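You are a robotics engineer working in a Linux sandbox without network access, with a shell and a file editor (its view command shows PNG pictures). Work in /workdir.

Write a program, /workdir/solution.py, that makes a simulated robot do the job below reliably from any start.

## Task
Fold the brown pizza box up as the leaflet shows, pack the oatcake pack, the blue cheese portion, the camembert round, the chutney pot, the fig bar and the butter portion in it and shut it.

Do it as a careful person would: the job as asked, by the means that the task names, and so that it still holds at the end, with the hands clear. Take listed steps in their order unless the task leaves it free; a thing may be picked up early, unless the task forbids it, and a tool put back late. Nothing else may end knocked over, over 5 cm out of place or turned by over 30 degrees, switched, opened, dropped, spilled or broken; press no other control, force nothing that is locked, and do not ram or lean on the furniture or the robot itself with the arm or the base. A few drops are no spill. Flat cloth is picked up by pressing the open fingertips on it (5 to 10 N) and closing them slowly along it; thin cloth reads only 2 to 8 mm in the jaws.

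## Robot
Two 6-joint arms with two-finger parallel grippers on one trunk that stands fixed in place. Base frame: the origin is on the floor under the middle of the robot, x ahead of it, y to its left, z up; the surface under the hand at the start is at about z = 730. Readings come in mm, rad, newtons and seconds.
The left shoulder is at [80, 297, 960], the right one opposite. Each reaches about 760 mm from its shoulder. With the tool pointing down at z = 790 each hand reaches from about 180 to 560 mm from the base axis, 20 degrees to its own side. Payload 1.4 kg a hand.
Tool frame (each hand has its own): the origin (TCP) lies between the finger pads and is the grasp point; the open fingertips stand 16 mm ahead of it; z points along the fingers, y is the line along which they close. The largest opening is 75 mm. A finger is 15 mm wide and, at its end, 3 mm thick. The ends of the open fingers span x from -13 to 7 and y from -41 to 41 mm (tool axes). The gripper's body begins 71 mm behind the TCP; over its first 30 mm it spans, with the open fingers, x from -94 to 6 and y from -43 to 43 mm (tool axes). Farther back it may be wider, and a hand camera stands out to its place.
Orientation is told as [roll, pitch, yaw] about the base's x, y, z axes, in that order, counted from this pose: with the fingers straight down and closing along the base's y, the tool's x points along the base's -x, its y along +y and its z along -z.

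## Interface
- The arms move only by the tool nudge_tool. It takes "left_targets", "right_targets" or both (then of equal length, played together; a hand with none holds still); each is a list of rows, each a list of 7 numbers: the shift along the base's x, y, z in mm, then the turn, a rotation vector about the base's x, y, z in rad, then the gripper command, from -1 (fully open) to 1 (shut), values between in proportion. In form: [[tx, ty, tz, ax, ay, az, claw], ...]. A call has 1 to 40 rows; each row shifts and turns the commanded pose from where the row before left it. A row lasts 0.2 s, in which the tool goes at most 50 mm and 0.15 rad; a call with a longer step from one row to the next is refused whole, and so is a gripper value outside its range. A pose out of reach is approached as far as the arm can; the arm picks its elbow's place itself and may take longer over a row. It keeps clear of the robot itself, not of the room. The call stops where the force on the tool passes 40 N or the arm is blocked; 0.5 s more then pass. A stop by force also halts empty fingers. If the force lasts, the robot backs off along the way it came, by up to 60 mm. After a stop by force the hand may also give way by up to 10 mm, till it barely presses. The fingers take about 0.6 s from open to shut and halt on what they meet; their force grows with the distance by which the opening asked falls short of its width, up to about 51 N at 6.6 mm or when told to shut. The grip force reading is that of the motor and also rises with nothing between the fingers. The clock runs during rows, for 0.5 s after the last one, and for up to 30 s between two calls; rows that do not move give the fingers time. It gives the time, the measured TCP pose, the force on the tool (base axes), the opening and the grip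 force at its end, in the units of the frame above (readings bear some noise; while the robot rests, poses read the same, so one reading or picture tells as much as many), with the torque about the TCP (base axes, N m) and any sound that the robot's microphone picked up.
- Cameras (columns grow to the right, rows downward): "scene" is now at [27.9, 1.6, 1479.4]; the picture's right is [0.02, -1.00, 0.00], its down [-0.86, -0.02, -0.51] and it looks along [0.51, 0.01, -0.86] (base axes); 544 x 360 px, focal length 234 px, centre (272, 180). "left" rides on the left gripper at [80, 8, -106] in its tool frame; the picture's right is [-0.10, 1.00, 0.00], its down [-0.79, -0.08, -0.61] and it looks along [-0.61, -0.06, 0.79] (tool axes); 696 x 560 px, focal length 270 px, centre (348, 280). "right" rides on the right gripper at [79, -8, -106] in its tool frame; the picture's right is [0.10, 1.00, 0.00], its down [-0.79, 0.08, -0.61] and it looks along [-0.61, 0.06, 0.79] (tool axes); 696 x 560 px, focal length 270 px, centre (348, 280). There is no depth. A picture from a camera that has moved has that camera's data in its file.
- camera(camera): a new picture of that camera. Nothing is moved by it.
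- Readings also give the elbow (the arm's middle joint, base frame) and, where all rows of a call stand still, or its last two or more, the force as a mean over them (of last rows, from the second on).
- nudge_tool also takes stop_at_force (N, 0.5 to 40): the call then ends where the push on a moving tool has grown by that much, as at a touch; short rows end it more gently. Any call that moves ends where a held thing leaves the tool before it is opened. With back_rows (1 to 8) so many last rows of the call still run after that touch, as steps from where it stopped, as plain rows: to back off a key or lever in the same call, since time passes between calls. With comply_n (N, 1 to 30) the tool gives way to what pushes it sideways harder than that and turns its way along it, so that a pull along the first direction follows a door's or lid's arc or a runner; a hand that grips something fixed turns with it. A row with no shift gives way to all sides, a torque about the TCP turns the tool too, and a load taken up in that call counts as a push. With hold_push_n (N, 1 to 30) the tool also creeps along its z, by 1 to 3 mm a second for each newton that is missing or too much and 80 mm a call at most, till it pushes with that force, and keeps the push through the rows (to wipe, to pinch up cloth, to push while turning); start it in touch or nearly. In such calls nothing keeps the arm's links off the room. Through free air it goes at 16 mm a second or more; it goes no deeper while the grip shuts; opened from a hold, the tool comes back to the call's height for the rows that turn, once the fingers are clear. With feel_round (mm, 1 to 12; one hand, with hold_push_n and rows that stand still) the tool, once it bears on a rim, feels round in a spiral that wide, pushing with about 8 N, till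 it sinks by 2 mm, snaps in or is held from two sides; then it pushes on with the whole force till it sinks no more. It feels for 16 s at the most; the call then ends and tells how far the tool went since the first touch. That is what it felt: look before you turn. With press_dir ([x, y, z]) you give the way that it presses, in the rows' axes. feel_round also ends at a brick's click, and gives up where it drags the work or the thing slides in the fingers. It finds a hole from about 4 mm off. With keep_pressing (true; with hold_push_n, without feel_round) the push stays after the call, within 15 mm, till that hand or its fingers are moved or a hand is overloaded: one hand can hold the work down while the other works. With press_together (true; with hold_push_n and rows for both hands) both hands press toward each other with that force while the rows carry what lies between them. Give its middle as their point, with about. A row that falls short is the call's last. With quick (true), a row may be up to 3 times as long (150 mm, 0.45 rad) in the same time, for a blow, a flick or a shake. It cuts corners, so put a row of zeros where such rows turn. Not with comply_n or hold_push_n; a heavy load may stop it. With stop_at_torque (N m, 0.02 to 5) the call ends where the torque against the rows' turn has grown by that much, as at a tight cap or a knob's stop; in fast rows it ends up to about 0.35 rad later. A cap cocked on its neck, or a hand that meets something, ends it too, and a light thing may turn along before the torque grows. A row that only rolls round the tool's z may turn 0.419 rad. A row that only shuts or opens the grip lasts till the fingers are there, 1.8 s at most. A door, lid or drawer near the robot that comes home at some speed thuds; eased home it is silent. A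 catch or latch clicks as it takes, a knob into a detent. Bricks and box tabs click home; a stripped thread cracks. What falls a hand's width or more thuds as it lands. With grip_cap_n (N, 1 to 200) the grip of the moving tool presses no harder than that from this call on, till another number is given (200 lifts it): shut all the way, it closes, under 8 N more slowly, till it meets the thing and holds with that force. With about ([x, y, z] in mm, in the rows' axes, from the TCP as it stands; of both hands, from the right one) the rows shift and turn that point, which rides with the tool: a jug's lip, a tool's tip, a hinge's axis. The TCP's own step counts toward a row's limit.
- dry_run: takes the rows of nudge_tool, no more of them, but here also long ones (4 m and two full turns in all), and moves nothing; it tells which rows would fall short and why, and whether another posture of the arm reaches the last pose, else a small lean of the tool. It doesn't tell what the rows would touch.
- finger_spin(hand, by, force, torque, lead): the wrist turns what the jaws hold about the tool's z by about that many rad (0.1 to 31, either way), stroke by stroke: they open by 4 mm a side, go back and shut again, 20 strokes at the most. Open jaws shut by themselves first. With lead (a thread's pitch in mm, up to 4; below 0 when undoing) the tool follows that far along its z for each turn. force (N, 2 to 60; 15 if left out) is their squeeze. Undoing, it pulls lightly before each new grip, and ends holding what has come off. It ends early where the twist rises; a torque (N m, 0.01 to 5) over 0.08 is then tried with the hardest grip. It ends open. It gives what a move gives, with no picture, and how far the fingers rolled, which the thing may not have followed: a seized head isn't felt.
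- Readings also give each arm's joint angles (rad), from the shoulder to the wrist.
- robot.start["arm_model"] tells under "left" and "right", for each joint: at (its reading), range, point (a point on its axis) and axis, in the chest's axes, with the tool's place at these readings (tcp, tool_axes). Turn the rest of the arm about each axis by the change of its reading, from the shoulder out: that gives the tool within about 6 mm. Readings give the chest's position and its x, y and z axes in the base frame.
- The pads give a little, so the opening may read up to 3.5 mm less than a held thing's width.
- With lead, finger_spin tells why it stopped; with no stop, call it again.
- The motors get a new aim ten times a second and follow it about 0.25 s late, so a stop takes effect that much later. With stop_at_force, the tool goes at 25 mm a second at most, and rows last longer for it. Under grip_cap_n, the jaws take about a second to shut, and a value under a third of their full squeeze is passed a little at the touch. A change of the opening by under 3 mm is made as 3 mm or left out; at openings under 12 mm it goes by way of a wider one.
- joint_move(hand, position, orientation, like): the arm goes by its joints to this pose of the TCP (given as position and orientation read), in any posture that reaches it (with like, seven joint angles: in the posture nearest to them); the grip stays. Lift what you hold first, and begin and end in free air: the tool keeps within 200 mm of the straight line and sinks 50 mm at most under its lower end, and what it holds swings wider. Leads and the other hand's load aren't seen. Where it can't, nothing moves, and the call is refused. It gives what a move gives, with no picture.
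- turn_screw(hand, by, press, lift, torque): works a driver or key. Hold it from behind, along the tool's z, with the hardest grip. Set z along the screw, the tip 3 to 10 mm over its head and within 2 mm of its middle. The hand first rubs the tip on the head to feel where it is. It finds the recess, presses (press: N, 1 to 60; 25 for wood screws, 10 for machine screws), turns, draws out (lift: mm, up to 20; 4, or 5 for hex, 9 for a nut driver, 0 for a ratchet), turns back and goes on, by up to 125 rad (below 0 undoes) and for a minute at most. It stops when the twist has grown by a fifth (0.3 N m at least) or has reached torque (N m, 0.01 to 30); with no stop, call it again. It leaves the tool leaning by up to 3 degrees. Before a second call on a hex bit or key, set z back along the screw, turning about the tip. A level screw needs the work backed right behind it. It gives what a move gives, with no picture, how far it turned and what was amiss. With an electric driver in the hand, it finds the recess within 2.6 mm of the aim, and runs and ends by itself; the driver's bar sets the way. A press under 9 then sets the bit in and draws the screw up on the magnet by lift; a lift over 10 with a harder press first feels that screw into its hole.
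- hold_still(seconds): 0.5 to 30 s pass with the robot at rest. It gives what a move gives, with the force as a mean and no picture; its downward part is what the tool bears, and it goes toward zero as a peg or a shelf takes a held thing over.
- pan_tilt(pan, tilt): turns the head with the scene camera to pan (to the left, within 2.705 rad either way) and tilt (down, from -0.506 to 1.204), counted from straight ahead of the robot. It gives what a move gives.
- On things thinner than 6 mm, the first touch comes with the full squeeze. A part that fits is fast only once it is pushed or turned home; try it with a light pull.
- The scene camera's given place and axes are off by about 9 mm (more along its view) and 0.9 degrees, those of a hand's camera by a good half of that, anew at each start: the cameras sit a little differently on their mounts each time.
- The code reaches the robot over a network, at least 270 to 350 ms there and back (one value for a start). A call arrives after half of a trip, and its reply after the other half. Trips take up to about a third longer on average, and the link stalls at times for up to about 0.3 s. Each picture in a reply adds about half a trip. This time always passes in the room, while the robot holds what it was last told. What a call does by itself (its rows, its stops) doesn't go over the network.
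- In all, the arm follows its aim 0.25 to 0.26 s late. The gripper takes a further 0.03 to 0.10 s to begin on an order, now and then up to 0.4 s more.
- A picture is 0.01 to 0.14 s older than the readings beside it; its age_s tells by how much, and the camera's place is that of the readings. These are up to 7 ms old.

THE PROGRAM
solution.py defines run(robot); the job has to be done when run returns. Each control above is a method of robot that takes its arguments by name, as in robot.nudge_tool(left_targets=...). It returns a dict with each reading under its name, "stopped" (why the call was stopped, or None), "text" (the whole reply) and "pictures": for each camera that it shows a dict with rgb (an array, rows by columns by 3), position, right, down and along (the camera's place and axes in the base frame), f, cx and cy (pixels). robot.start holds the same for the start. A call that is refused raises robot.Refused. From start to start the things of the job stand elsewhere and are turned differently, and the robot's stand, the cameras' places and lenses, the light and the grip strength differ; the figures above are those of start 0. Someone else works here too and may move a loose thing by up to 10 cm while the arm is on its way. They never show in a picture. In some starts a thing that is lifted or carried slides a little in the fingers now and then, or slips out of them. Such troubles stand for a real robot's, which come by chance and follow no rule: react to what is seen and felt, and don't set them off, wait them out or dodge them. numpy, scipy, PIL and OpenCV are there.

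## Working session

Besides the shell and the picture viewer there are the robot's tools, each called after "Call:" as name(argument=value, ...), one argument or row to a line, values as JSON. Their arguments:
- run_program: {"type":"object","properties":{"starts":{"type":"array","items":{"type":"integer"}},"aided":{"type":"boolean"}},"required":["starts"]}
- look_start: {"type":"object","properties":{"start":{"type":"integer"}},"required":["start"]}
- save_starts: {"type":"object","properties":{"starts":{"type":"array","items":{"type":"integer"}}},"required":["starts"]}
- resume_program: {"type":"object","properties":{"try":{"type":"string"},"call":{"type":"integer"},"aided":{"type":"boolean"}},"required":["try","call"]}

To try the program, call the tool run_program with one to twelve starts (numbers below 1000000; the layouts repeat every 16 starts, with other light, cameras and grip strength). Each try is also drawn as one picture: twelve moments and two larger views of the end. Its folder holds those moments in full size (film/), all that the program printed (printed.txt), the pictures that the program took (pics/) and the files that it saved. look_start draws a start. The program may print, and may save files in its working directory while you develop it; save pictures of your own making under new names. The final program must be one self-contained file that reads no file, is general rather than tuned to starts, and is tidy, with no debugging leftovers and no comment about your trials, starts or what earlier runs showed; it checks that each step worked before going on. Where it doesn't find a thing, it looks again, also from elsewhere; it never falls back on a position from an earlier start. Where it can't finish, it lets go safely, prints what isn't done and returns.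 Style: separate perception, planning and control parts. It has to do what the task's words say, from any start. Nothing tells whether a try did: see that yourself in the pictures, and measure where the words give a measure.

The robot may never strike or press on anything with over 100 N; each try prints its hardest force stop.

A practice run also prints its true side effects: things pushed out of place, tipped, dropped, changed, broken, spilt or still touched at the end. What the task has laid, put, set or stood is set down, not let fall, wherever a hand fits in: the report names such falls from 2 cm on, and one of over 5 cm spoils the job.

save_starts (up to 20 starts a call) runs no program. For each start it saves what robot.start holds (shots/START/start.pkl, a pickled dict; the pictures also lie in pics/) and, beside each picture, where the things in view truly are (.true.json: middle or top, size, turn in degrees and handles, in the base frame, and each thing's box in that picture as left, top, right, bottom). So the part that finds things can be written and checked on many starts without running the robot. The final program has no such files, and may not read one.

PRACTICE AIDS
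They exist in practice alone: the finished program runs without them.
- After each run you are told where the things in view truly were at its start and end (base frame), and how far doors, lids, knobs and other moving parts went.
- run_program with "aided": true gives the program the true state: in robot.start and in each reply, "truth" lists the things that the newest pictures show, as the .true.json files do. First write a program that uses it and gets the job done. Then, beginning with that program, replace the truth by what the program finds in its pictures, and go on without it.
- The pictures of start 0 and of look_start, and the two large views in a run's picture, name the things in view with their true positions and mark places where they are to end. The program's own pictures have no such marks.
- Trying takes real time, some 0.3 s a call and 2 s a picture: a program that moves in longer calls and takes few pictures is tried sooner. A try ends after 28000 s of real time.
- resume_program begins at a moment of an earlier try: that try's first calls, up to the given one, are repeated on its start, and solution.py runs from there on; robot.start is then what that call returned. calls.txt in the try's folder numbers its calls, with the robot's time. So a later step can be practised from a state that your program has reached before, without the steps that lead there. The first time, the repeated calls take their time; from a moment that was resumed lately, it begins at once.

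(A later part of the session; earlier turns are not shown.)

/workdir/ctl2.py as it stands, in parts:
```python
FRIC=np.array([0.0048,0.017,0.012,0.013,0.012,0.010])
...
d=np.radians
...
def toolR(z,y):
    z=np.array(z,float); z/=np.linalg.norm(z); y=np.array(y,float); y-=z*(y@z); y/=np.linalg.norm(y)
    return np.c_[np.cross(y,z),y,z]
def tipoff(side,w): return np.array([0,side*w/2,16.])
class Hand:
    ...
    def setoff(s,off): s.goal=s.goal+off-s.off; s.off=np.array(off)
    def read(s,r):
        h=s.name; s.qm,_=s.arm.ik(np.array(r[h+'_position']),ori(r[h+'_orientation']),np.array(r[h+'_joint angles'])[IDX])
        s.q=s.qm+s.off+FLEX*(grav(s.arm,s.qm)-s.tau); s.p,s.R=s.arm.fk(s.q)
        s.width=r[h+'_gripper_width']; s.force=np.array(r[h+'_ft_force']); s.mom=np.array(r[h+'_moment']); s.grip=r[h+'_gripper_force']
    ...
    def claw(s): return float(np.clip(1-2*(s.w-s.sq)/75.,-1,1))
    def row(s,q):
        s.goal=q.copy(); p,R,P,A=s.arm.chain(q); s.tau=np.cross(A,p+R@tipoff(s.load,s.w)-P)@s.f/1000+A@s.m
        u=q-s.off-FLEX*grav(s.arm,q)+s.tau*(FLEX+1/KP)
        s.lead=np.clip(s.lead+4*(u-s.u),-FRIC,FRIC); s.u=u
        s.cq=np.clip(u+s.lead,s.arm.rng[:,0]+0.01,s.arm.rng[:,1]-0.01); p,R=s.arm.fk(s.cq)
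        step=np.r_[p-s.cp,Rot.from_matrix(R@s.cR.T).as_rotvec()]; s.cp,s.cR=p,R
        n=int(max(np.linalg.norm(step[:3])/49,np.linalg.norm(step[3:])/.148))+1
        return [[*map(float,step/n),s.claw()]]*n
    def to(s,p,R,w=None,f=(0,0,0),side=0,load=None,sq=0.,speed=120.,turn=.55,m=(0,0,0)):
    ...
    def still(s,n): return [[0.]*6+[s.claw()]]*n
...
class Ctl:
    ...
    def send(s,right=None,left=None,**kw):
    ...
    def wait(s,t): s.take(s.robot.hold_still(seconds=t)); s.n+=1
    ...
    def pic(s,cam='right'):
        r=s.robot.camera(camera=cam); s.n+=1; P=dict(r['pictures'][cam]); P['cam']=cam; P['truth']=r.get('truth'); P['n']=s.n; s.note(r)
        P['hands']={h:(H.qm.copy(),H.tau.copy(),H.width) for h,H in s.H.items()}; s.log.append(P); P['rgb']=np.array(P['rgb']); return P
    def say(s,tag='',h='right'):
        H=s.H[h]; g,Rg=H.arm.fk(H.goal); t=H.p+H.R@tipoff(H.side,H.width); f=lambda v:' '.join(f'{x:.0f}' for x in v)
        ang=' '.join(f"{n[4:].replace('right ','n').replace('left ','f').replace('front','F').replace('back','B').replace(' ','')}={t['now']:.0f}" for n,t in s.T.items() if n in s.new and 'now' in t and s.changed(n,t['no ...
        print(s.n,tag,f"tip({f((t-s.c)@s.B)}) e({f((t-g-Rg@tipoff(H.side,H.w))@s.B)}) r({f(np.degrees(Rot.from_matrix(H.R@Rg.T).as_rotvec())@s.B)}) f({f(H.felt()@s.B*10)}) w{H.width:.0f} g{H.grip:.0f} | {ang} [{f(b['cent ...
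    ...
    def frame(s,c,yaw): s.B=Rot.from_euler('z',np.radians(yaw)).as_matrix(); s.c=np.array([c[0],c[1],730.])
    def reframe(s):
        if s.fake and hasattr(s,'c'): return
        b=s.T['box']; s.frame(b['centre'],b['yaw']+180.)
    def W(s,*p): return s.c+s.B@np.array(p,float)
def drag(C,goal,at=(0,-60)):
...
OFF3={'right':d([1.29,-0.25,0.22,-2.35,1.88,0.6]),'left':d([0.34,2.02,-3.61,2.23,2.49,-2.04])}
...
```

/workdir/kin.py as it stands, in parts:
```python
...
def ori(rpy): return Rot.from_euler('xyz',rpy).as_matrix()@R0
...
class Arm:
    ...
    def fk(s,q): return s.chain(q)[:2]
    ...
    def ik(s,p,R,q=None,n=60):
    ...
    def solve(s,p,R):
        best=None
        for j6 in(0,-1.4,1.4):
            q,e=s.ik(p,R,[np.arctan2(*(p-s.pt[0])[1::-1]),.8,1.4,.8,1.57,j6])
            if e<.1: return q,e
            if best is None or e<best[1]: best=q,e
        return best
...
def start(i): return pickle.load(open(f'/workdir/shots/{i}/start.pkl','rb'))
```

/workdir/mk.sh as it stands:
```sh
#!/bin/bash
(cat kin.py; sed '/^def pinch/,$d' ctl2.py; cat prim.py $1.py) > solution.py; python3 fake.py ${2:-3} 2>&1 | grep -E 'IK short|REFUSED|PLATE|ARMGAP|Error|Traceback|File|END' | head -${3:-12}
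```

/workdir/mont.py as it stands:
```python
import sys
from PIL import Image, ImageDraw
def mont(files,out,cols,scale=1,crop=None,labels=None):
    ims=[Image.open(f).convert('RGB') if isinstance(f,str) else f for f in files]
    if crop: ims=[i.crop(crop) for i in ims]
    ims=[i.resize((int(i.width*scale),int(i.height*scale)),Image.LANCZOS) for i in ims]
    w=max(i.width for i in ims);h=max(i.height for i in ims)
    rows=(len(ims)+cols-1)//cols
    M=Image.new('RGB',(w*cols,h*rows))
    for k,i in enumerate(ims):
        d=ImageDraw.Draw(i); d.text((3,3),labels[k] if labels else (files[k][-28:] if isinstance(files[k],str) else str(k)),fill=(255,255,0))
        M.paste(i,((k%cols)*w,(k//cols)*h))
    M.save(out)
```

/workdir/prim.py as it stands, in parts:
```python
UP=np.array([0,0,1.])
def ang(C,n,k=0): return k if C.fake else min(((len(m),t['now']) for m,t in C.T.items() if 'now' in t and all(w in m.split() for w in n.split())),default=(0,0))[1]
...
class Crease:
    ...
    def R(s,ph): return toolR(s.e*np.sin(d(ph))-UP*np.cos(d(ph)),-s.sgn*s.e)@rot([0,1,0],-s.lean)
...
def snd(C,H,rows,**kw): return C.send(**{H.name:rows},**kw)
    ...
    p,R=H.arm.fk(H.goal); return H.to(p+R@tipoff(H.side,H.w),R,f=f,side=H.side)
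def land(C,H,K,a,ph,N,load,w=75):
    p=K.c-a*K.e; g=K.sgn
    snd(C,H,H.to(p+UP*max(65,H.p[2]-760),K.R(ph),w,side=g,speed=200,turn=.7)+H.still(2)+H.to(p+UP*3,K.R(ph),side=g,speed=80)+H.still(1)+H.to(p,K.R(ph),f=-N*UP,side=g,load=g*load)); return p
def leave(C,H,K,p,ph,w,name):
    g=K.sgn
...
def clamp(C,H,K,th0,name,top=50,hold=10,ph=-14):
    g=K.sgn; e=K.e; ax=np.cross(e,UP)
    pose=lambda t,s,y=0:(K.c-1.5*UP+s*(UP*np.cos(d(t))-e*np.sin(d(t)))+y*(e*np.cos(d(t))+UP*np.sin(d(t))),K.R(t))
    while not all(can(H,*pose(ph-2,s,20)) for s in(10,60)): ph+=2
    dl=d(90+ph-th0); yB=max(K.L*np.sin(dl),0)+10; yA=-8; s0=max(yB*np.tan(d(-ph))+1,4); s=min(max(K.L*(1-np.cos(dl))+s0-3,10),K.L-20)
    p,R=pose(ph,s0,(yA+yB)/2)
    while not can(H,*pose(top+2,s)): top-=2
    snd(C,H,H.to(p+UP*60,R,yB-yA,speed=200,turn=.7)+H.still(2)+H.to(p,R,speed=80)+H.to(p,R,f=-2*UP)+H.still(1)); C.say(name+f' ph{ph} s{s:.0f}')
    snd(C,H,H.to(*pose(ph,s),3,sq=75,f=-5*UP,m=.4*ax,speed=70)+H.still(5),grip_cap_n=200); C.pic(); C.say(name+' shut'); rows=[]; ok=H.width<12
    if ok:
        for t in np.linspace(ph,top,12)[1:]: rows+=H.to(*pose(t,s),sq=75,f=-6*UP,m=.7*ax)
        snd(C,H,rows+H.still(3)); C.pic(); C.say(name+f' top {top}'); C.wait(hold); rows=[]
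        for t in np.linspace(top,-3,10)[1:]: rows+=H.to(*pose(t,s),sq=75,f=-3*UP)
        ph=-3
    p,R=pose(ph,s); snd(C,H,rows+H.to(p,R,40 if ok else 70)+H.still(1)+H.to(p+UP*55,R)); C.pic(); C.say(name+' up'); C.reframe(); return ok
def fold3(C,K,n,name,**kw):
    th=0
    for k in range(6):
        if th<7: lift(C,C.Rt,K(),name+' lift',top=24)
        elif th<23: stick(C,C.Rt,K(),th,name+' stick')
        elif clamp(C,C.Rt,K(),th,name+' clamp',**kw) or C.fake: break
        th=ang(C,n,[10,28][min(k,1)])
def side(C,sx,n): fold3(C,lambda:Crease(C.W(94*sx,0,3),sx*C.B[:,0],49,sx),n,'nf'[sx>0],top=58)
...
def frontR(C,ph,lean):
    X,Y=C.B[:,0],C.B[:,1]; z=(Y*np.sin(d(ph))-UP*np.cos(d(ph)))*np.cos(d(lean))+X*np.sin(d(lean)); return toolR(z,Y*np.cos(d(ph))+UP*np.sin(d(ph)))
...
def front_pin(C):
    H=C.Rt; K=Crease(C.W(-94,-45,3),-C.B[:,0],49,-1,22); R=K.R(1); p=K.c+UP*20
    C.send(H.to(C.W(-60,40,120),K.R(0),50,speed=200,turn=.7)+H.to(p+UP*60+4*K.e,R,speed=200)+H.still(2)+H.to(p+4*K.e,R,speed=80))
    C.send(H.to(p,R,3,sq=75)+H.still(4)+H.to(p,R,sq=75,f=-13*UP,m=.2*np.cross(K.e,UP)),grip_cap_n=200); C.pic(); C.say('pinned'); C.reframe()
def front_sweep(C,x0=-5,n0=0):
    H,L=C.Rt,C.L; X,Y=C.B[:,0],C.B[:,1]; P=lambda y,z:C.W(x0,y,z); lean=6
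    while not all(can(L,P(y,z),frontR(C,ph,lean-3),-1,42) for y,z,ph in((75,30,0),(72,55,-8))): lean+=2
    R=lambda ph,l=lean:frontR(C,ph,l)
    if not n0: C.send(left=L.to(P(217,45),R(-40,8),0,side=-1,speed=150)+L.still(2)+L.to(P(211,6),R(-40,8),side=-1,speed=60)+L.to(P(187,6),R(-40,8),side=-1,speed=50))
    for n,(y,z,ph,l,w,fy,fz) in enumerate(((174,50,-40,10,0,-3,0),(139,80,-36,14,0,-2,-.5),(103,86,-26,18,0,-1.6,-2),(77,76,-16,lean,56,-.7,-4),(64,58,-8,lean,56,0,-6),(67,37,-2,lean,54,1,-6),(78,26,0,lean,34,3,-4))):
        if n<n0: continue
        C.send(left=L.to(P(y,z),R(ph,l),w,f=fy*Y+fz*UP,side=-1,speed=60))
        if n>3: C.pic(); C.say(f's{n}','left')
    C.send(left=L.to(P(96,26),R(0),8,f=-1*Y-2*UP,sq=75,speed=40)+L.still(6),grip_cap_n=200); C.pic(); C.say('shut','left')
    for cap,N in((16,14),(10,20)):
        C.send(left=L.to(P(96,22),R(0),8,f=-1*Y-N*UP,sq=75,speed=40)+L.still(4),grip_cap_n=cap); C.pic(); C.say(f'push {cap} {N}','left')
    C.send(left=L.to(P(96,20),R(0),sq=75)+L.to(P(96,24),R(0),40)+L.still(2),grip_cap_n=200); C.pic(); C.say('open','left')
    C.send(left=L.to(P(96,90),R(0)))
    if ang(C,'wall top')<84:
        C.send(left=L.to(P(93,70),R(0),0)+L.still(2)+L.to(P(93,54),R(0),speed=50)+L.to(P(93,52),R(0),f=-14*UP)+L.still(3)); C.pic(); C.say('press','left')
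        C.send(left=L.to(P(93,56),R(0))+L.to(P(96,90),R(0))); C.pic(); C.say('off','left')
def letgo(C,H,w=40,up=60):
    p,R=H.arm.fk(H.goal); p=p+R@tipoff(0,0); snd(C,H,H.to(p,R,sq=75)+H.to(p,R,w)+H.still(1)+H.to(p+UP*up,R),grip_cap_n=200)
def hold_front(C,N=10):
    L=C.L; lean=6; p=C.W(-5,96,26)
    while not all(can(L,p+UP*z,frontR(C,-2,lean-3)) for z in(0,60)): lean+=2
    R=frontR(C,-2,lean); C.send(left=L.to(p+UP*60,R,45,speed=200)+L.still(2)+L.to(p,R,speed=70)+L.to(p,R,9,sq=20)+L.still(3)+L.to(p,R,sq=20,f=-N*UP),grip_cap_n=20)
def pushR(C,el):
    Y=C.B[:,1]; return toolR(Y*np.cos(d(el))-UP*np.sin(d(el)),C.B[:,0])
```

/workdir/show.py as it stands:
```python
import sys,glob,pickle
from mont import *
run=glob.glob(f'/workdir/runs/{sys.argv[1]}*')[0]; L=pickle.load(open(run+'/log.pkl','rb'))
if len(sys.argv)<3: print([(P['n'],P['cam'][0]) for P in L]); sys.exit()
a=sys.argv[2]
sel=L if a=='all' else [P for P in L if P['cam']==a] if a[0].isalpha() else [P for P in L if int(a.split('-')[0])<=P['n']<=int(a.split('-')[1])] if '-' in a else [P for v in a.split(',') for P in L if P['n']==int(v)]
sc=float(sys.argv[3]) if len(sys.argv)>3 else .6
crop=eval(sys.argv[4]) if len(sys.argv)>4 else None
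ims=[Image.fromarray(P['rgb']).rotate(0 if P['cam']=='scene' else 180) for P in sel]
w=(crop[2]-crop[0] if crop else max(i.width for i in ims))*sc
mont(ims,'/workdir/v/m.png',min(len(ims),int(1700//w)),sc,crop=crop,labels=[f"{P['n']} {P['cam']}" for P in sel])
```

Call:
resume_program(
  try="041_start3",
  call=116,
  aided=true,
)

```text
start 3: the program ran to its end; ended at 358 s after 34 calls; force stops 0; side effects: graze right side is still touched; picture: runs/046_start3/film.png
truly, at the start (base frame, mm): brown pizza box middle [419.0, -136.0, 731.0], turned -179.0 degrees; oatcake pack middle [337.0, 185.0, 743.0], turned -85.0 degrees; brown pizza box inside top [419.0, -138.0, 733.0], turned -179.0 degrees; blue cheese portion middle [343.0, 109.0, 742.0], turned -85.0 degrees; camembert round middle [422.0, 192.0, 743.0], turned -85.0 degrees; chutney pot middle [428.0, 117.0, 743.0], turned -85.0 degrees; fig bar middle [506.0, 200.0, 742.0], turned -85.0 degrees; butter portion middle [513.0, 124.0, 742.0], turned -85.0 degrees; brown pizza box right front ear middle [297.0, -14.0, 731.0], turned to -0.0 degrees (shut 90.0, open 0.0); brown pizza box right side middle [300.0, -139.0, 731.0], turned to 0.0 degrees (shut 90.0, open 0.0); brown pizza box front wall middle [415.0, -12.0, 731.0], turned to -0.0 degrees (shut 90.0, open 0.0); brown pizza box wall top middle [415.0, 15.0, 731.0], turned to -0.0 degrees (shut 90.0, open 0.0); brown pizza box inner wall middle [414.0, 43.0, 731.0], turned to 0.0 degrees (shut 90.0, open 0.0); brown pizza box right back ear middle [303.0, -262.0, 731.0], turned to 0.0 degrees (shut 90.0, open 0.0); steel tray middle [425.0, 154.0, 736.0], turned -85.0 degrees; brown pizza box left front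 ear middle [534.0, -8.0, 731.0], turned to -0.0 degrees (shut 90.0, open 0.0)
truly, at the end (base frame, mm): brown pizza box middle [389.0, -215.0, 731.0], turned 179.0 degrees; brown pizza box inside top [389.0, -216.0, 733.0], turned 179.0 degrees; camembert round middle [422.0, 192.0, 743.0], turned -85.0 degrees; chutney pot middle [428.0, 117.0, 743.0], turned -85.0 degrees; fig bar middle [506.0, 200.0, 742.0], turned -85.0 degrees; butter portion middle [513.0, 124.0, 742.0], turned -85.0 degrees; brown pizza box wall top middle [391.0, -119.0, 781.0], turned to 84.1 degrees (shut 90.0, open 0.0); brown pizza box right back ear middle [321.0, -312.0, 756.0], turned to 83.8 degrees (shut 90.0, open 0.0); brown pizza box right side middle [296.0, -213.0, 756.0], turned to 90.6 degrees (shut 90.0, open 0.0); brown pizza box inner wall middle [391.0, -123.0, 757.0], turned to 95.0 degrees (shut 90.0, open 0.0); brown pizza box front wall middle [391.0, -115.0, 756.0], turned to 89.4 degrees (shut 90.0, open 0.0); brown pizza box right front ear middle [327.0, -118.0, 756.0], turned to 89.6 degrees (shut 90.0, open 0.0); brown pizza box left front ear middle [456.0, -120.0, 757.0], turned to 89.6 degrees (shut 90.0, open 0.0); brown pizza box back wall middle [387.0, -339.0, 731.0], turned to 0.1 degrees (shut 90.0, open 0.0); brown pizza box left side middle [484.0, -216.0, 756.0], turned to 89.0 degrees (shut 90.0, open 0.0); brown pizza box left back ear middle [455.0, -315.0, 756.0], turned to 83.0 degrees (shut 90.0, open 0.0)
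truly, parts that move: brown pizza box right front ear turns from 90 (shut) to 0 (open) degrees: -0 at the start, -0 to 90.1 on the way, 89.6 at the end; brown pizza box right side turns from 90 (shut) to 0 (open) degrees: 0 at the start, 0 to 90.7 on the way, 90.6 at the end; brown pizza box front wall turns from 90 (shut) to 0 (open) degrees: -0 at the start, -0 to 90.5 on the way, 89.4 at the end; brown pizza box wall top turns from 90 (shut) to 0 (open) degrees: -0 at the start, -0 to 97.4 on the way, 84.1 at the end; brown pizza box inner wall turns from 90 (shut) to 0 (open) degrees: 0 at the start, 0 to 110.3 on the way, 95 at the end; brown pizza box right back ear turns from 90 (shut) to 0 (open) degrees: 0 at the start, 0 to 83.8 on the way, 83.8 at the end; brown pizza box left front ear turns from 90 (shut) to 0 (open) degrees: -0 at the start, -0 to 95.8 on the way, 89.6 at the end; brown pizza box back wall turns from 90 (shut) to 0 (open) degrees: 0.1 at the start, 0.1 to 0.2 on the way, 0.1 at the end
118 start [90.2, 69.9, 110.3] 270.4 w 8.5 g 52.8 [ 0. -0. -7.]
120 30 [90.3, 69.9, 110.2] 270.4 w 8.5 g 32.5 [ 0. -0. -7.]
122 20 [90.3, 69.9, 110.2] 270.4 w 8.8 g 22.2 [ 0. -0. -7.]
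124 14 [90.1, 70.2, 109.9] 270.2 w 8.8 g 16.6 [ 0. -0. -7.]
126 10 [90.1, 70.4, 109.7] 270.2 w 9.2 g 11.5 [ 0. -0. -7.]
128 7 [89.9, 71.4, 108.7] 270.0 w 9.2 g 6.1 [ 0. -0. -7.]
130 5 [89.9, 72.2, 107.9] 270.0 w 9.2 g 5.4 [ 0. -0. -7.]
132 3 [89.9, 72.9, 107.3] 270.1 w 9.2 g 6.8 [ 0. -0. -6.]
134 2 [89.8, 73.6, 106.6] 270.0 w 9.5 g 5.3 [ 0. -0. -6.]
136 open [89.7, 73.7, 105.1] 268.5 w 36.0 g 0.1 [-0.  0.  1.]
138 up [89.7, 74.2, 104.7] 268.6 w 36.0 g 0.0 [-1.  2. -1.]
140 gripped 5 [89.7, 75.5, 104.4] 269.6 w 9.5 g 8.4 [ 0. -0. -1.]
SOUND 141 heard: click, click
EXTRA 141 heard click, click
142 push 5 [89.5, 85.3, 95.2] 270.0 w 9.5 g 3.3 [ -0.   1. -11.]
144 push 7 [89.5, 85.3, 95.2] 270.0 w 9.5 g 3.7 [ -0.   1. -10.]
146 push 9 [89.5, 85.3, 95.2] 270.0 w 9.2 g 9.3 [-1.  2. -9.]
148 open [89.4, 84.1, 95.0] 268.5 w 36.0 g 0.1 [ 0. -0.  2.]
150 up [89.4, 84.1, 95.0] 268.5 w 36.0 g 0.0 [-1.  2.  3.]
```

```bash
cd /workdir
python3 - <<'E'
s=open('prim.py').read()
a=s.index("    C.send(left=L.to(P(96,26),R(0),8,f=-1*Y-2*UP"); b=s.index("def letgo")
s=s[:a]+'''    C.send(left=L.to(P(76,7),R(0),40,f=2*Y-4*UP,side=-1,speed=40)+L.to(P(96,6),R(0),8,f=-1*Y-3*UP,sq=75,speed=40)+L.still(6),grip_cap_n=200); C.pic(); C.say('shut','left')
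    for k in range(3):
        C.send(left=L.to(P(96,10),R(0),30)+L.still(1)+L.to(P(96,36),R(0),speed=60)+L.to(P(96,36),R(0),9,sq=75)+L.still(8),grip_cap_n=5)
        r=C.send(left=L.to(P(96,24),R(0),9,f=-14*UP,sq=75,speed=40)+L.still(4),grip_cap_n=5); C.pic(); C.say('push','left')
        if 'click' in r.get('heard','') or C.fake: break
    C.send(left=L.to(P(96,14),R(0),sq=75)+L.to(P(96,20),R(0),36)+L.still(2)+L.to(P(96,90),R(0)),grip_cap_n=200)
'''+s[b:]
open('prim.py','w').write(s)
E
cat > e31.py <<'E'
def run(robot):
    C=Ctl(robot,('046',149)); H=C.Rt; L=C.L
    if C.fake:
        H.setoff(OFF3['right']); L.setoff(OFF3['left']); C.frame((389,-214),-1); front_pin(C)
    C.pic(); C.reframe(); letgo(C,H); C.pic(); C.say('let go'); C.send(left=L.to(C.W(30,330,150),frontR(C,-20,10),speed=200))
    C.send(H.to(C.W(0,0,110),ori(d([0,0,0])),speed=200)); drag(C,np.array([412,-135.]),at=(0,0)); C.pic(); C.say('check')
    if ang(C,'front wall',90)<85: return
    C.send(H.to(C.W(0,-300,110),ori(d([0,0,0])),speed=200)); C.pic()
    fold3(C,lambda:Crease(C.W(-25,-336.5,3),-C.B[:,1],41.5,1),'flap','flap',top=52,hold=10)
    C.send(H.to(C.W(-60,-257,110),ori(d([0,0,60])),speed=200))
    for sx,n in((-1,'right'),(1,'left')):
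        fold3(C,lambda:Crease(C.W(89.6*sx,-257,3),sx*C.B[:,0],41.4,sx),n+' wing',n[0]+'wing',top=58)
        C.send(H.to(C.W(0,-257,110),ori(d([0,0,80])),speed=200))
E
./mk.sh e31 3
```

```text
END 87 156.59999999999997
```

Call:
resume_program(
  try="046_start3",
  call=149,
  aided=true,
)

```text
start 3: the program ran to its end; ended at 649 s after 129 calls; force stops 2, the hardest at 40 N; side effects: none; picture: runs/047_start3/film.png
truly, at the start (base frame, mm): brown pizza box middle [419.0, -136.0, 731.0], turned -179.0 degrees; oatcake pack middle [337.0, 185.0, 743.0], turned -85.0 degrees; brown pizza box inside top [419.0, -138.0, 733.0], turned -179.0 degrees; blue cheese portion middle [343.0, 109.0, 742.0], turned -85.0 degrees; camembert round middle [422.0, 192.0, 743.0], turned -85.0 degrees; chutney pot middle [428.0, 117.0, 743.0], turned -85.0 degrees; fig bar middle [506.0, 200.0, 742.0], turned -85.0 degrees; butter portion middle [513.0, 124.0, 742.0], turned -85.0 degrees; brown pizza box right front ear middle [297.0, -14.0, 731.0], turned to -0.0 degrees (shut 90.0, open 0.0); brown pizza box right side middle [300.0, -139.0, 731.0], turned to 0.0 degrees (shut 90.0, open 0.0); brown pizza box front wall middle [415.0, -12.0, 731.0], turned to -0.0 degrees (shut 90.0, open 0.0); brown pizza box wall top middle [415.0, 15.0, 731.0], turned to -0.0 degrees (shut 90.0, open 0.0); brown pizza box inner wall middle [414.0, 43.0, 731.0], turned to 0.0 degrees (shut 90.0, open 0.0); brown pizza box right back ear middle [303.0, -262.0, 731.0], turned to 0.0 degrees (shut 90.0, open 0.0); steel tray middle [425.0, 154.0, 736.0], turned -85.0 degrees; brown pizza box left front ear middle [534.0, -8.0, 731.0], turned to -0.0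 degrees (shut 90.0, open 0.0)
truly, at the end (base frame, mm): brown pizza box middle [382.0, -124.0, 731.0], turned 172.0 degrees; oatcake pack middle [337.0, 185.0, 743.0], turned -85.0 degrees; brown pizza box inside top [381.0, -126.0, 733.0], turned 172.0 degrees; blue cheese portion middle [343.0, 109.0, 742.0], turned -85.0 degrees; camembert round middle [422.0, 192.0, 743.0], turned -85.0 degrees; chutney pot middle [428.0, 117.0, 743.0], turned -85.0 degrees; fig bar middle [506.0, 200.0, 742.0], turned -85.0 degrees; butter portion middle [513.0, 124.0, 742.0], turned -85.0 degrees; brown pizza box lid middle [349.0, -364.0, 731.0], turned to -0.0 degrees (shut 90.0, open 0.0); brown pizza box lid flap middle [336.0, -459.0, 752.0], turned to 84.7 degrees (shut 90.0, open 0.0); brown pizza box right lid wing middle [257.0, -355.0, 751.0], turned to 81.4 degrees (shut 90.0, open 0.0); steel tray middle [425.0, 154.0, 736.0], turned -85.0 degrees; brown pizza box left lid wing middle [454.0, -382.0, 740.0], turned to 26.4 degrees (shut 90.0, open 0.0); brown pizza box wall top middle [395.0, -29.0, 781.0], turned to 84.0 degrees (shut 90.0, open 0.0); brown pizza box back wall middle [365.0, -247.0, 731.0], turned to -0.0 degrees (shut 90.0, open 0.0); brown pizza box front wall middle [395.0, -26.0, 756.0], turned to 89.4 degrees (shut 90.0, open 0.0)
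truly, parts that move: brown pizza box right front ear turns from 90 (shut) to 0 (open) degrees: -0 at the start, -0 to 89.8 on the way, 89.6 at the end; brown pizza box right side turns from 90 (shut) to 0 (open) degrees: 0 at the start, 0 to 90.7 on the way, 90.4 at the end; brown pizza box front wall turns from 90 (shut) to 0 (open) degrees: -0 at the start, -0 to 90.3 on the way, 89.4 at the end; brown pizza box wall top turns from 90 (shut) to 0 (open) degrees: -0 at the start, -0 to 85.3 on the way, 84 at the end; brown pizza box inner wall turns from 90 (shut) to 0 (open) degrees: 0 at the start, 0 to 110.3 on the way, 95.1 at the end; brown pizza box right back ear turns from 90 (shut) to 0 (open) degrees: 0 at the start, 0 to 83.8 on the way, 83.2 at the end; brown pizza box left front ear turns from 90 (shut) to 0 (open) degrees: -0 at the start, -0 to 89.6 on the way, 89.6 at the end; brown pizza box back wall turns from 90 (shut) to 0 (open) degrees: 0.1 at the start, -0.2 to 0.1 on the way, -0 at the end
3 -134 -5 t0]
226 rwing stick up tip(-89 -256 68) e(-3 1 -0) r(0 1 0) f(10 -7 -30) w68 g0 | nlidwing=24 [423 -134 -5 t0]
227 rwing clamp ph-14 s21 tip(-123 -255 3) e(-14 2 -5) r(0 3 0) f(16 -8 -49) w50 g0 |  [423 -134 -5 t0]
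229 rwing clamp shut tip(-84 -258 28) e(11 -1 6) r(-0 -2 0) f(-37 17 -12) w2 g53 | nlidwing=70 [433 -138 -5 t0]
231 rwing clamp top 46 tip(-77 -259 16) e(-3 -2 0) r(-1 1 1) f(-25 2 -47) w2 g53 | nlidwing=137 [403 -136 -5 t0]
234 rwing clamp up tip(-86 -258 80) e(5 -1 2) r(-0 -1 0) f(-10 4 23) w40 g0 | nlidwing=82 [401 -136 -3 t0]
STOP stopped in row 14 (right hand): the arm was blocked (hand on something outside); the commanded pose is now the measured one
239 lwing lift rolled tip(74 -256 -1) e(11 -0 5) r(0 0 0) f(0 0 0) w31 g0 | flidwing=7 [398 -135 -3 t0]
243 lwing lift up tip(67 -256 69) e(-5 1 1) r(0 1 -0) f(5 -1 1) w75 g0 |  [396 -134 -4 t0]
245 lwing stick closed tip(83 -256 0) e(-1 1 -3) r(0 -1 -0) f(-28 2 -167) w54 g11 |  [397 -135 -4 t0]
STOP stopped in row 11 (right hand): the arm was blocked (hand on something outside); the commanded pose is now the measured one
248 lwing stick roll 52 tip(84 -255 2) e(8 -0 9) r(0 0 0) f(0 0 0) w6 g0 | flidwing=9 [398 -134 -3 t0]
252 lwing stick up tip(81 -257 66) e(-5 -0 -2) r(0 1 -0) f(5 2 11) w68 g0 |  [397 -133 -4 t0]
254 lwing stick closed tip(84 -256 0) e(-1 1 -3) r(0 -1 -1) f(-27 3 -170) w52 g14 |  [398 -134 -4 t0]
STOP stopped in row 11 (right hand): the arm was blocked (hand on something outside); the commanded pose is now the measured one
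257 lwing stick roll 52 tip(85 -254 2) e(3 -0 4) r(0 0 0) f(0 0 0) w33 g0 | flidwing=24 [390 -131 -5 t0]
261 lwing stick up tip(80 -257 65) e(-5 0 -3) r(-0 2 -0) f(6 -0 2) w68 g0 | flidwing=19 [390 -132 -4 t0]
263 lwing stick closed tip(83 -257 0) e(-1 0 -3) r(1 -1 -1) f(-25 4 -163) w50 g10 |  [391 -133 -4 t0]
266 lwing stick roll 52 tip(86 -254 7) e(1 3 4) r(1 -1 0) f(36 -11 -172) w31 g11 | flidwing=70 [386 -129 -5 t0]
269 lwing stick up tip(98 -258 70) e(13 -1 2) r(-0 -3 -0) f(-18 3 14) w68 g0 | flidwing=35 [383 -130 -6 t0]
270 lwing clamp ph-14 s17 tip(109 -257 8) e(2 0 0) r(0 -1 -0) f(-6 -2 -31) w46 g0 | flidwing=18 [385 -130 -5 t11]
272 lwing clamp shut tip(103 -256 6) e(9 1 -12) r(1 -2 -0) f(5 4 -18) w0 g40 | flidwing=15 [378 -121 -9 t4]
274 lwing clamp top 56 tip(67 -253 3) e(-8 4 -8) r(1 2 1) f(21 -8 -36) w0 g41 | flidwing=26 [379 -120 -10 t0]
277 lwing clamp up tip(90 -258 73) e(-0 -1 -1) r(-0 -0 0) f(-5 7 39) w40 g0 |  [382 -124 -8 t0]
```

```bash
cd /workdir; head -36 runs/047_start3/printed.txt | cut -c1-170; python3 show.py 047 266,269,272,277 0.6
```

```text
152 let go tip(-82 -47 85) e(7 -0 2) r(0 -2 -0) f(-9 0 13) w40 g0 | walltop=84 nBear=84 nside=91 innerwall=95 Fwall=89 nFear=90 fside=89 fFear=90 [390 -215 -1 t0]
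160 dragged tip(9 38 61) e(2 -1 -2) r(0 -0 -0) f(-2 -4 20) w75 g0 | fBear=83 [412 -133 -1 t0]
161 check tip(9 38 61) e(2 -1 -2) r(0 -0 -0) f(-2 -4 20) w75 g0 |  [412 -133 -1 t0]
167 flap lift rolled tip(-25 -330 1) e(0 -11 -2) r(-0 -0 -0) f(6 54 -132) w46 g8 | lidflap=31 [412 -135 -1 t0]
170 flap lift up tip(-22 -324 64) e(3 -6 -4) r(-1 -0 -0) f(-1 6 33) w75 g0 | lidflap=12 [416 -118 -1 t0]
172 flap stick closed tip(-24 -334 -0) e(1 -2 -3) r(0 -0 -0) f(-2 20 -170) w42 g8 |  [415 -121 -1 t0]
175 flap stick roll 52 tip(-24 -335 5) e(1 -4 2) r(-1 -0 -0) f(7 4 -124) w32 g9 | lidflap=71 [415 -119 -1 t0]
178 flap stick up tip(-21 -339 68) e(4 -7 0) r(-2 -1 -1) f(-5 10 8) w68 g0 | lidflap=35 [416 -118 -1 t0]
179 flap clamp ph-14 s18 tip(-24 -356 3) e(1 -3 -4) r(-0 -0 -0) f(-3 4 -28) w45 g0 |  [416 -118 -1 t0]
181 flap clamp shut tip(-24 -347 18) e(1 -6 -0) r(-1 -0 -1) f(1 -4 -69) w2 g53 | lidflap=76 [417 -128 -1 t0]
183 flap clamp top 52 tip(-23 -324 12) e(2 -1 -1) r(-1 -1 -0) f(-1 -1 -23) w2 g53 | lidflap=143 [423 -126 -2 t0]
186 flap clamp up tip(-25 -341 72) e(0 -3 -2) r(-1 0 -0) f(2 5 28) w40 g0 | lidflap=85 [426 -129 -3 t0]
STOP stopped in row 2 (right hand): the force on the tool passed its limit at 40 N (the readings are from after the stop); the commanded pose is now the measured one
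191 rwing lift rolled tip(-84 -256 1) e(-12 1 -2) r(1 0 0) f(28 6 -156) w48 g0 |  [425 -129 -3 t0]
195 rwing lift up tip(-75 -256 65) e(-4 1 -3) r(0 1 -0) f(3 -1 3) w75 g0 |  [424 -130 -3 t0]
STOP stopped in row 2 (right hand): the force on the tool passed its limit at 40 N (the readings are from after the stop); the commanded pose is now the measured one
199 rwing lift rolled tip(-84 -253 1) e(-13 4 -2) r(1 0 0) f(29 1 -149) w48 g0 |  [423 -130 -3 t0]
203 rwing lift up tip(-75 -255 65) e(-4 2 -3) r(0 1 -0) f(2 -0 5) w75 g0 |  [422 -131 -4 t0]
207 rwing lift rolled tip(-81 -254 1) e(-10 3 -2) r(1 1 -0) f(35 0 -165) w41 g9 | nlidwing=29 [422 -131 -4 t0]
210 rwing lift up tip(-68 -256 70) e(4 1 2) r(-0 -1 0) f(8 -8 -41) w75 g0 | nlidwing=9 [423 -131 -4 t0]
212 rwing stick closed tip(-88 -255 1) e(-4 2 -2) r(1 1 1) f(21 1 -185) w40 g0 | nlidwing=2 [423 -131 -4 t1]
215 rwing stick roll 50 tip(-91 -254 3) e(-7 3 0) r(1 -1 -0) f(-7 -4 -115) w11 g0 | nlidwing=6 [422 -132 -4 t0]
218 rwing stick up tip(-88 -256 67) e(-3 1 -1) r(0 1 0) f(11 -8 -33) w68 g0 | nlidwing=8 [423 -134 -5 t0]
220 rwing stick closed tip(-88 -254 1) e(-3 3 -2) r(0 0 0) f(25 -9 -228) w39 g0 | nlidwing=4 [423 -134 -5 t0]
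223 rwing stick roll 50 tip(-86 -254 4) e(-1 3 1) r(0 0 -0) f(-11 -6 -139) w35 g15 | nlidwing=56 [423 -134 -5 t0]
226 rwing stick up tip(-89 -256 68) e(-3 1 -0) r(0 1 0) f(10 -7 -30) w68 g0 | nlidwing=24 [423 -134 -5 t0]
227 rwing clamp ph-14 s21 tip(-123 -255 3) e(-14 2 -5) r(0 3 0) f(16 -8 -49) w50 g0 |  [423 -134 -5 t0]
229 rwing clamp shut tip(-84 -258 28) e(11 -1 6) r(-0 -2 0) f(-37 17 -12) w2 g53 | nlidwing=70 [433 -138 -5 t0]
231 rwing clamp top 46 tip(-77 -259 16) e(-3 -2 0) r(-1 1 1) f(-25 2 -47) w2 g53 | nlidwing=137 [403 -136 -5 t0]
234 rwing clamp up tip(-86 -258 80) e(5 -1 2) r(-0 -1 0) f(-10 4 23) w40 g0 | nlidwing=82 [401 -136 -3 t0]
STOP stopped in row 14 (right hand): the arm was blocked (hand on something outside); the commanded pose is now the measured one
239 lwing lift rolled tip(74 -256 -1) e(11 -0 5) r(0 0 0) f(0 0 0) w31 g0 | flidwing=7 [398 -135 -3 t0]
243 lwing lift up tip(67 -256 69) e(-5 1 1) r(0 1 -0) f(5 -1 1) w75 g0 |  [396 -134 -4 t0]
245 lwing stick closed tip(83 -256 0) e(-1 1 -3) r(0 -1 -0) f(-28 2 -167) w54 g11 |  [397 -135 -4 t0]
STOP stopped in row 11 (right hand): the arm was blocked (hand on something outside); the commanded pose is now the measured one
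248 lwing stick roll 52 tip(84 -255 2) e(8 -0 9) r(0 0 0) f(0 0 0) w6 g0 | flidwing=9 [398 -134 -3 t0]
```

View /workdir/v/m.png

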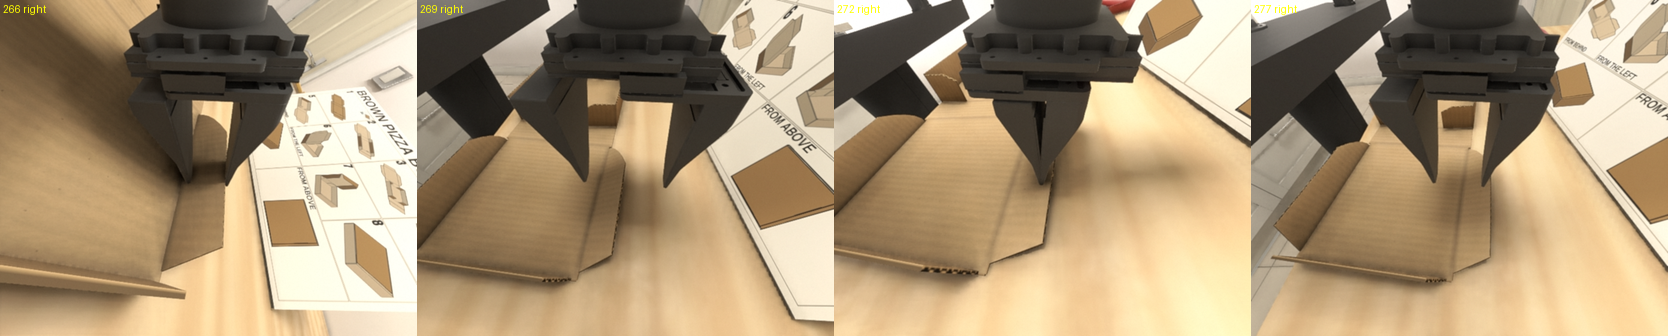

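```bash
cd /workdir
cat > g4.py <<'E'
from kin import *
st=start(3); A=Arm(st,'right'); d=np.radians
def U(t): return np.array([0,-np.cos(d(t)),np.sin(d(t))])
def wing(c,al,tau,sx,th,sl,cam,s=150,rho=28):
    u=U(tau); n=U(tau+90); X=np.array([1.,0,0]); e=sx*X*np.cos(d(th))+n*np.sin(d(th))
    p=np.array([c[0],c[1]-99.2,731.5])+49*U(al)+s*u+sx*89.6*X+rho*e
    z=-u*np.cos(d(sl))-e*np.sin(d(sl)); x=cam*e; x=x-z*(x@z); x/=np.linalg.norm(x); R=np.c_[x,np.cross(z,x),z]
    return p-16*z,R
for c in((412,-135),(450,-135),(412,-60),(450,-200)):
  for sx in(-1,1):
    for al,tau in((45,45),(65,65),(80,90)):
      out=[]
      for sl in(0,20,40):
        ok=[th for th in range(0,161,10) if A.solve(*wing(c,al,tau,sx,th,sl,-1))[1]<.1]
        out.append(f'sl{sl}: {ok[0]}-{ok[-1]}'+('*' if ok and len(ok)!=(ok[-1]-ok[0])//10+1 else '') if ok else f'sl{sl}: none')
      print(c,'nf'[sx>0],tau,out)
E
python3 g4.py
```

```text
(412, -135) n 45 ['sl0: 110-160', 'sl20: 90-140', 'sl40: 70-130']
(412, -135) n 65 ['sl0: 80-160', 'sl20: 60-150', 'sl40: 50-120']
(412, -135) n 90 ['sl0: 40-160', 'sl20: 30-130', 'sl40: 20-90']
(412, -135) f 45 ['sl0: none', 'sl20: 90-100', 'sl40: 90-120']
(412, -135) f 65 ['sl0: 80-110', 'sl20: 90-120', 'sl40: 90-130']
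(412, -135) f 90 ['sl0: 90-130', 'sl20: 100-130', 'sl40: 110-140']
(450, -135) n 45 ['sl0: 100-160', 'sl20: 90-130', 'sl40: 70-120']
(450, -135) n 65 ['sl0: 70-160', 'sl20: 60-130', 'sl40: 50-110']
(450, -135) n 90 ['sl0: 40-160', 'sl20: 30-110', 'sl40: 30-90']
(450, -135) f 45 ['sl0: none', 'sl20: 100-100', 'sl40: 90-120']
(450, -135) f 65 ['sl0: 110-110', 'sl20: 100-120', 'sl40: 100-130']
(450, -135) f 90 ['sl0: 120-130', 'sl20: 110-130', 'sl40: 110-130']
(412, -60) n 45 ['sl0: 90-160', 'sl20: 70-160', 'sl40: 50-130']
(412, -60) n 65 ['sl0: 60-160', 'sl20: 40-160', 'sl40: 30-110']
(412, -60) n 90 ['sl0: 30-160', 'sl20: 20-100', 'sl40: 10-70']
(412, -60) f 45 ['sl0: 70-100', 'sl20: 80-110', 'sl40: 90-130']
(412, -60) f 65 ['sl0: 60-120', 'sl20: 90-130', 'sl40: 100-140']
(412, -60) f 90 ['sl0: 110-140', 'sl20: 120-140', 'sl40: 120-140']
(450, -200) n 45 ['sl0: none', 'sl20: 100-110', 'sl40: 80-120']
(450, -200) n 65 ['sl0: 90-160', 'sl20: 70-130', 'sl40: 60-110']
(450, -200) n 90 ['sl0: 60-160', 'sl20: 50-130', 'sl40: 40-100']
(450, -200) f 45 ['sl0: none', 'sl20: none', 'sl40: 100-110']
(450, -200) f 65 ['sl0: none', 'sl20: 100-110', 'sl40: 100-120']
(450, -200) f 90 ['sl0: 110-120', 'sl20: 100-120', 'sl40: 100-130']
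```

```bash
cd /workdir; cat > g4.py <<'E'
from kin import *
st=start(3); A=Arm(st,'right'); d=np.radians
def U(t): return np.array([0,-np.cos(d(t)),np.sin(d(t))])
def wing(c,yaw,al,tau,sx,th,sl,cam,s=150,rho=28):
    B=Rot.from_euler('z',d(yaw)).as_matrix()
    u=U(tau); n=U(tau+90); X=np.array([1.,0,0]); e=sx*X*np.cos(d(th))+n*np.sin(d(th))
    p=np.array([0,-99.2,1.5])+49*U(al)+s*u+sx*89.6*X+rho*e
    z=-u*np.cos(d(sl))-e*np.sin(d(sl)); x=cam*e; x=x-z*(x@z); x/=np.linalg.norm(x); R=np.c_[x,np.cross(z,x),z]
    return np.array([*c,730])+B@(p-16*z),B@R
def span(*a):
    out=[]
    for cam in(-1,1):
        q=None; ok=[]
        for th in range(0,161,20):
            P=wing(*a[:5],th,a[5],cam)
            if q is not None: q,e=A.ik(*P,q,25)
            if q is None or e>.1: q,e=A.solve(*P)
            if e<.1: ok.append(th)
            else: q=None
        out.append(''.join('#' if t in ok else '.' for t in range(0,161,20)))
    return '/'.join(out)
for c in((412,-135),(450,-135)):
  for yaw in(-20,-40,-60):
    for al,tau in((25,25),(45,45),(65,65)):
      print(c,yaw,tau,*[' '+'nf'[sx>0]+f'{sl} '+span(c,yaw,al,tau,sx,sl) for sx in(-1,1) for sl in(0,20)])
E
time python3 g4.py
```

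```text
(412, -135) -20 25  n0 #.....###/#########  n20 #....####/#########  f0 ........./.########  f20 ...###.../...######
(412, -135) -20 45  n0 .....####/########.  n20 ...######/########.  f0 ######.../..#######  f20 ...####../..#######
(412, -135) -20 65  n0 ..#######/######...  n20 .########/######...  f0 #######../....#####  f20 ....####./....#####
(412, -135) -40 25  n0 ##....###/#########  n20 ....#####/#########  f0 #####..../.########  f20 .######../.########
(412, -135) -40 45  n0 ..#######/########.  n20 #########/######...  f0 #######../...######  f20 ########./...######
(412, -135) -40 65  n0 #########/####.....  n20 #########/###......  f0 ########./.....####  f20 #########/.....####
(412, -135) -60 25  n0 ####....#/...######  n20 ######..#/######...  f0 #####..../.########  f20 #######../.########
(412, -135) -60 45  n0 #########/....#####  n20 #########/.......#.  f0 #########/....#####  f20 #########/.....####
(412, -135) -60 65  n0 #########/#......##  n20 #########/........#  f0 #########/......###  f20 #########/.......##
(450, -135) -20 25  n0 #.....###/#########  n20 #....####/#########  f0 ....#..../.########  f20 ....##.../...######
(450, -135) -20 45  n0 ....#####/########.  n20 ...######/########.  f0 ######.../...######  f20 ....###../...######
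(450, -135) -20 65  n0 ..#######/######...  n20 .########/######...  f0 #######../....#####  f20 ....####./....#####
(450, -135) -40 25  n0 #....####/#########  n20 ...######/#########  f0 #####..../..#######  f20 .######../..#######
(450, -135) -40 45  n0 .########/######...  n20 #########/#####....  f0 #######../....#####  f20 ########./....#####
(450, -135) -40 65  n0 #########/####.....  n20 #########/###......  f0 ########./.....####  f20 #########/.....####
(450, -135) -60 25  n0 ###....../.########  n20 ######..#/.##......  f0 #######../..#######  f20 #######../..#####..
(450, -135) -60 45  n0 #########/#.....###  n20 #########/........#  f0 #########/.....####  f20 #########/.....####
(450, -135) -60 65  n0 #########/##.....##  n20 #########/........#  f0 #########/......###  f20 #########/.......##
real	0m14.712s
user	0m14.796s
sys	0m0.051s
```

```bash
cd /workdir
python3 - <<'E'
s=open('prim.py').read()
s=s.replace('''def land(C,H,K,a,ph,N,load,w=75):
    p=K.c-a*K.e; g=K.sgn
    snd(C,H,H.to(p+UP*max(65,H.p[2]-760),K.R(ph),w,side=g,speed=200,turn=.7)+H.still(2)+H.to(p+UP*3,K.R(ph),side=g,speed=80)+H.still(1)+H.to(p,K.R(ph),f=-N*UP,side=g,load=g*load)); return p
''','''def settle(C,H,tol=2.5):
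    for k in range(2):
        g,Rg=H.arm.fk(H.goal); e=H.p+H.R@tipoff(0,0)-g-Rg@tipoff(0,0)
        if np.linalg.norm(e[:2])<tol or C.fake: break
        H.lead=H.lead+H.goal-H.q; snd(C,H,H.row(H.goal,1.8)+H.still(1))
def land(C,H,K,a,ph,N,load,w=75,up=20):
    p=K.c-a*K.e; g=K.sgn
    snd(C,H,H.to(p+UP*max(65,H.p[2]-760),K.R(ph),w,side=g,speed=200,turn=.7)+H.still(1)+H.to(p+UP*up,K.R(ph),side=g,speed=80)+H.still(1)); settle(C,H)
    snd(C,H,H.to(p+UP*2,K.R(ph),side=g,speed=35)+H.still(1)+H.to(p,K.R(ph),f=-N*UP,side=g,load=g*load)); return p
''')
s=s.replace("yB=max(K.L*np.sin(dl),0)+10;","yB=max(K.L*np.sin(dl),0)+18;")
s=s.replace("snd(C,H,H.to(p+UP*60,R,yB-yA,speed=200,turn=.7)+H.still(2)+H.to(p,R,speed=80)+H.to(p,R,f=-2*UP)+H.still(1)); C.say","snd(C,H,H.to(p+UP*60,R,yB-yA,speed=200,turn=.7)+H.still(1)+H.to(p+UP*40,R,speed=60)+H.still(1)); settle(C,H)\n    snd(C,H,H.to(p,R,speed=40)+H.to(p,R,f=-2*UP)+H.still(1)); C.say")
s=s[:s.index('def pushR')]+'''def U(t): return np.array([0,-np.cos(d(t)),np.sin(d(t))])
def lidpt(C,al,la,X,s,h): return C.W(*(np.array([X,-99.2,1.5])+49*U(al)+s*U(al+la)+h*U(al+la+90)))
def raise_lid(C):
    H=C.Rt; X,Y=C.B[:,0],C.B[:,1]; R=lambda l:toolR(Y*np.sin(d(l))-UP*np.cos(d(l)),-X); P=lambda al,la:lidpt(C,al,la,-92,152,20)
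    C.send(H.to(P(0,0)+UP*60,R(10),40,speed=200,turn=.7)+H.still(2)+H.to(P(0,0),R(10),speed=60)+H.to(P(0,0),R(10),3,sq=20)+H.still(4),grip_cap_n=16); C.pic(); C.say('wing held')
    for T in(np.linspace(0,45,8)[1:],np.linspace(45,100,9)[1:]):
        rows=[]
        for t in T: rows+=H.to(P(t*.9,t*.1),R(10-t*.3),sq=20)
        C.send(rows+H.still(2)); C.pic(); C.say(f'raised {t}')
    C.wait(4); rows=[]
    for t in np.linspace(100,50,8)[1:]: rows+=H.to(P(t*.9,t*.1),R(10-t*.3),sq=20)
    p=P(45,5); C.send(rows+H.to(p,R(-5),26)+H.still(2)+H.to(p+U(140)*60,R(-5)),grip_cap_n=200); C.pic(); C.say('lid left')
def shut(C,x0=-10):
    H,L=C.Rt,C.L; X,Y=C.B[:,0],C.B[:,1]; R=lambda ph:frontR(C,ph,20)
    C.send(H.to(C.W(-60,-260,260),R(10),0,speed=200,turn=.7)+H.to(C.W(x0,-370,190),R(50),speed=200,turn=.7)+H.to(C.W(x0,-340,105),R(62),speed=150)); C.pic(); C.say('behind')
    C.send(H.to(C.W(x0,-200,105),R(62))+H.to(C.W(x0,-120,95),R(58))); C.pic(); C.say('up')
    P=lambda la,s:lidpt(C,90,la,x0,s,-4)
    for la,s,ph,f in((25,42,52,2),(42,46,45,3),(52,52,40,4),(62,58,34,4)):
        C.send(H.to(P(la,s),R(ph),f=f*(C.B@U(180+la)),speed=40)+H.still(1)); C.pic(); C.say(f'la{la}')
    letgo(C,L,30,15); RL=frontR(C,-50,15); Q=lambda y,z:C.W(0,y,z); p,Rl=L.arm.fk(L.goal)
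    C.send(left=L.to(Q(100,62),Rl)+L.to(Q(150,66),RL,0)+L.to(Q(125,66),RL,speed=60)); C.pic('left'); C.say('left ready','left')
    C.send(H.to(P(77,68),R(25),f=5*(C.B@U(257)),speed=40)+H.still(1)); C.pic('left'); C.say('la77')
    C.send(H.to(P(78,68),R(25),f=2*Y-7*UP),left=L.to(Q(100,64),RL,speed=30)+L.to(Q(90,62),RL,f=-4*Y,speed=30)+L.still(2)); C.pic('left'); C.say('tuck','left')
    C.send(H.to(P(84,70),R(22),f=2*Y-10*UP)+H.still(2)); C.pic('left'); C.say('in')
    C.send(left=L.to(Q(100,64),RL)+L.to(Q(170,90),RL)); C.send(H.to(P(90,70),R(20),f=-14*UP)+H.still(10)); C.pic('left'); C.say('pressed')
    C.send(H.to(P(90,70),R(20))+H.to(P(90,70)+UP*90,R(10),speed=60)); C.pic('left'); C.pic(); C.say('off'); C.wait(20); C.pic('left'); C.pic(); C.say('end')
'''
open('prim.py','w').write(s)
s=open('ctl2.py').read()
s=s.replace("def row(s,q):","def row(s,q,k=1):").replace("s.lead=np.clip(s.lead+4*(u-s.u),-FRIC,FRIC)","s.lead=np.clip(s.lead+4*(u-s.u),-FRIC*k,FRIC*k)")
open('ctl2.py','w').write(s)
E
cat > e32.py <<'E'
def run(robot):
    C=Ctl(robot,('047',268)); H=C.Rt; L=C.L
    if C.fake:
        H.setoff(OFF3['right']); L.setoff(OFF3['left']); C.frame((383,-130),-6)
    C.pic(); C.reframe()
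    clamp(C,H,Crease(C.W(89.6,-257,3),C.B[:,0],41.4,1),35,'lwing',top=58)
    C.send(H.to(C.W(0,-257,110),ori(d([0,0,60])),speed=200)+H.to(C.W(0,0,110),ori(d([0,0,0])),speed=200)); drag(C,np.array([412,-125.]),at=(0,-50))
    C.send(H.to(C.W(-60,-280,110),ori(d([0,0,60])),speed=200)); hold_front(C); C.pic('left'); C.reframe(); raise_lid(C); shut(C)
E
./mk.sh e32 3
```

```text
IK short right [ 363.4 -491.9  920. ] 15.7
END 57 86.2
```

```bash
cd /workdir; sed -i 's/C.W(x0,-370,190),R(50)/C.W(-40,-350,200),R(40)/' prim.py; ./mk.sh e32 3
```

```text
END 57 86.00000000000001
```

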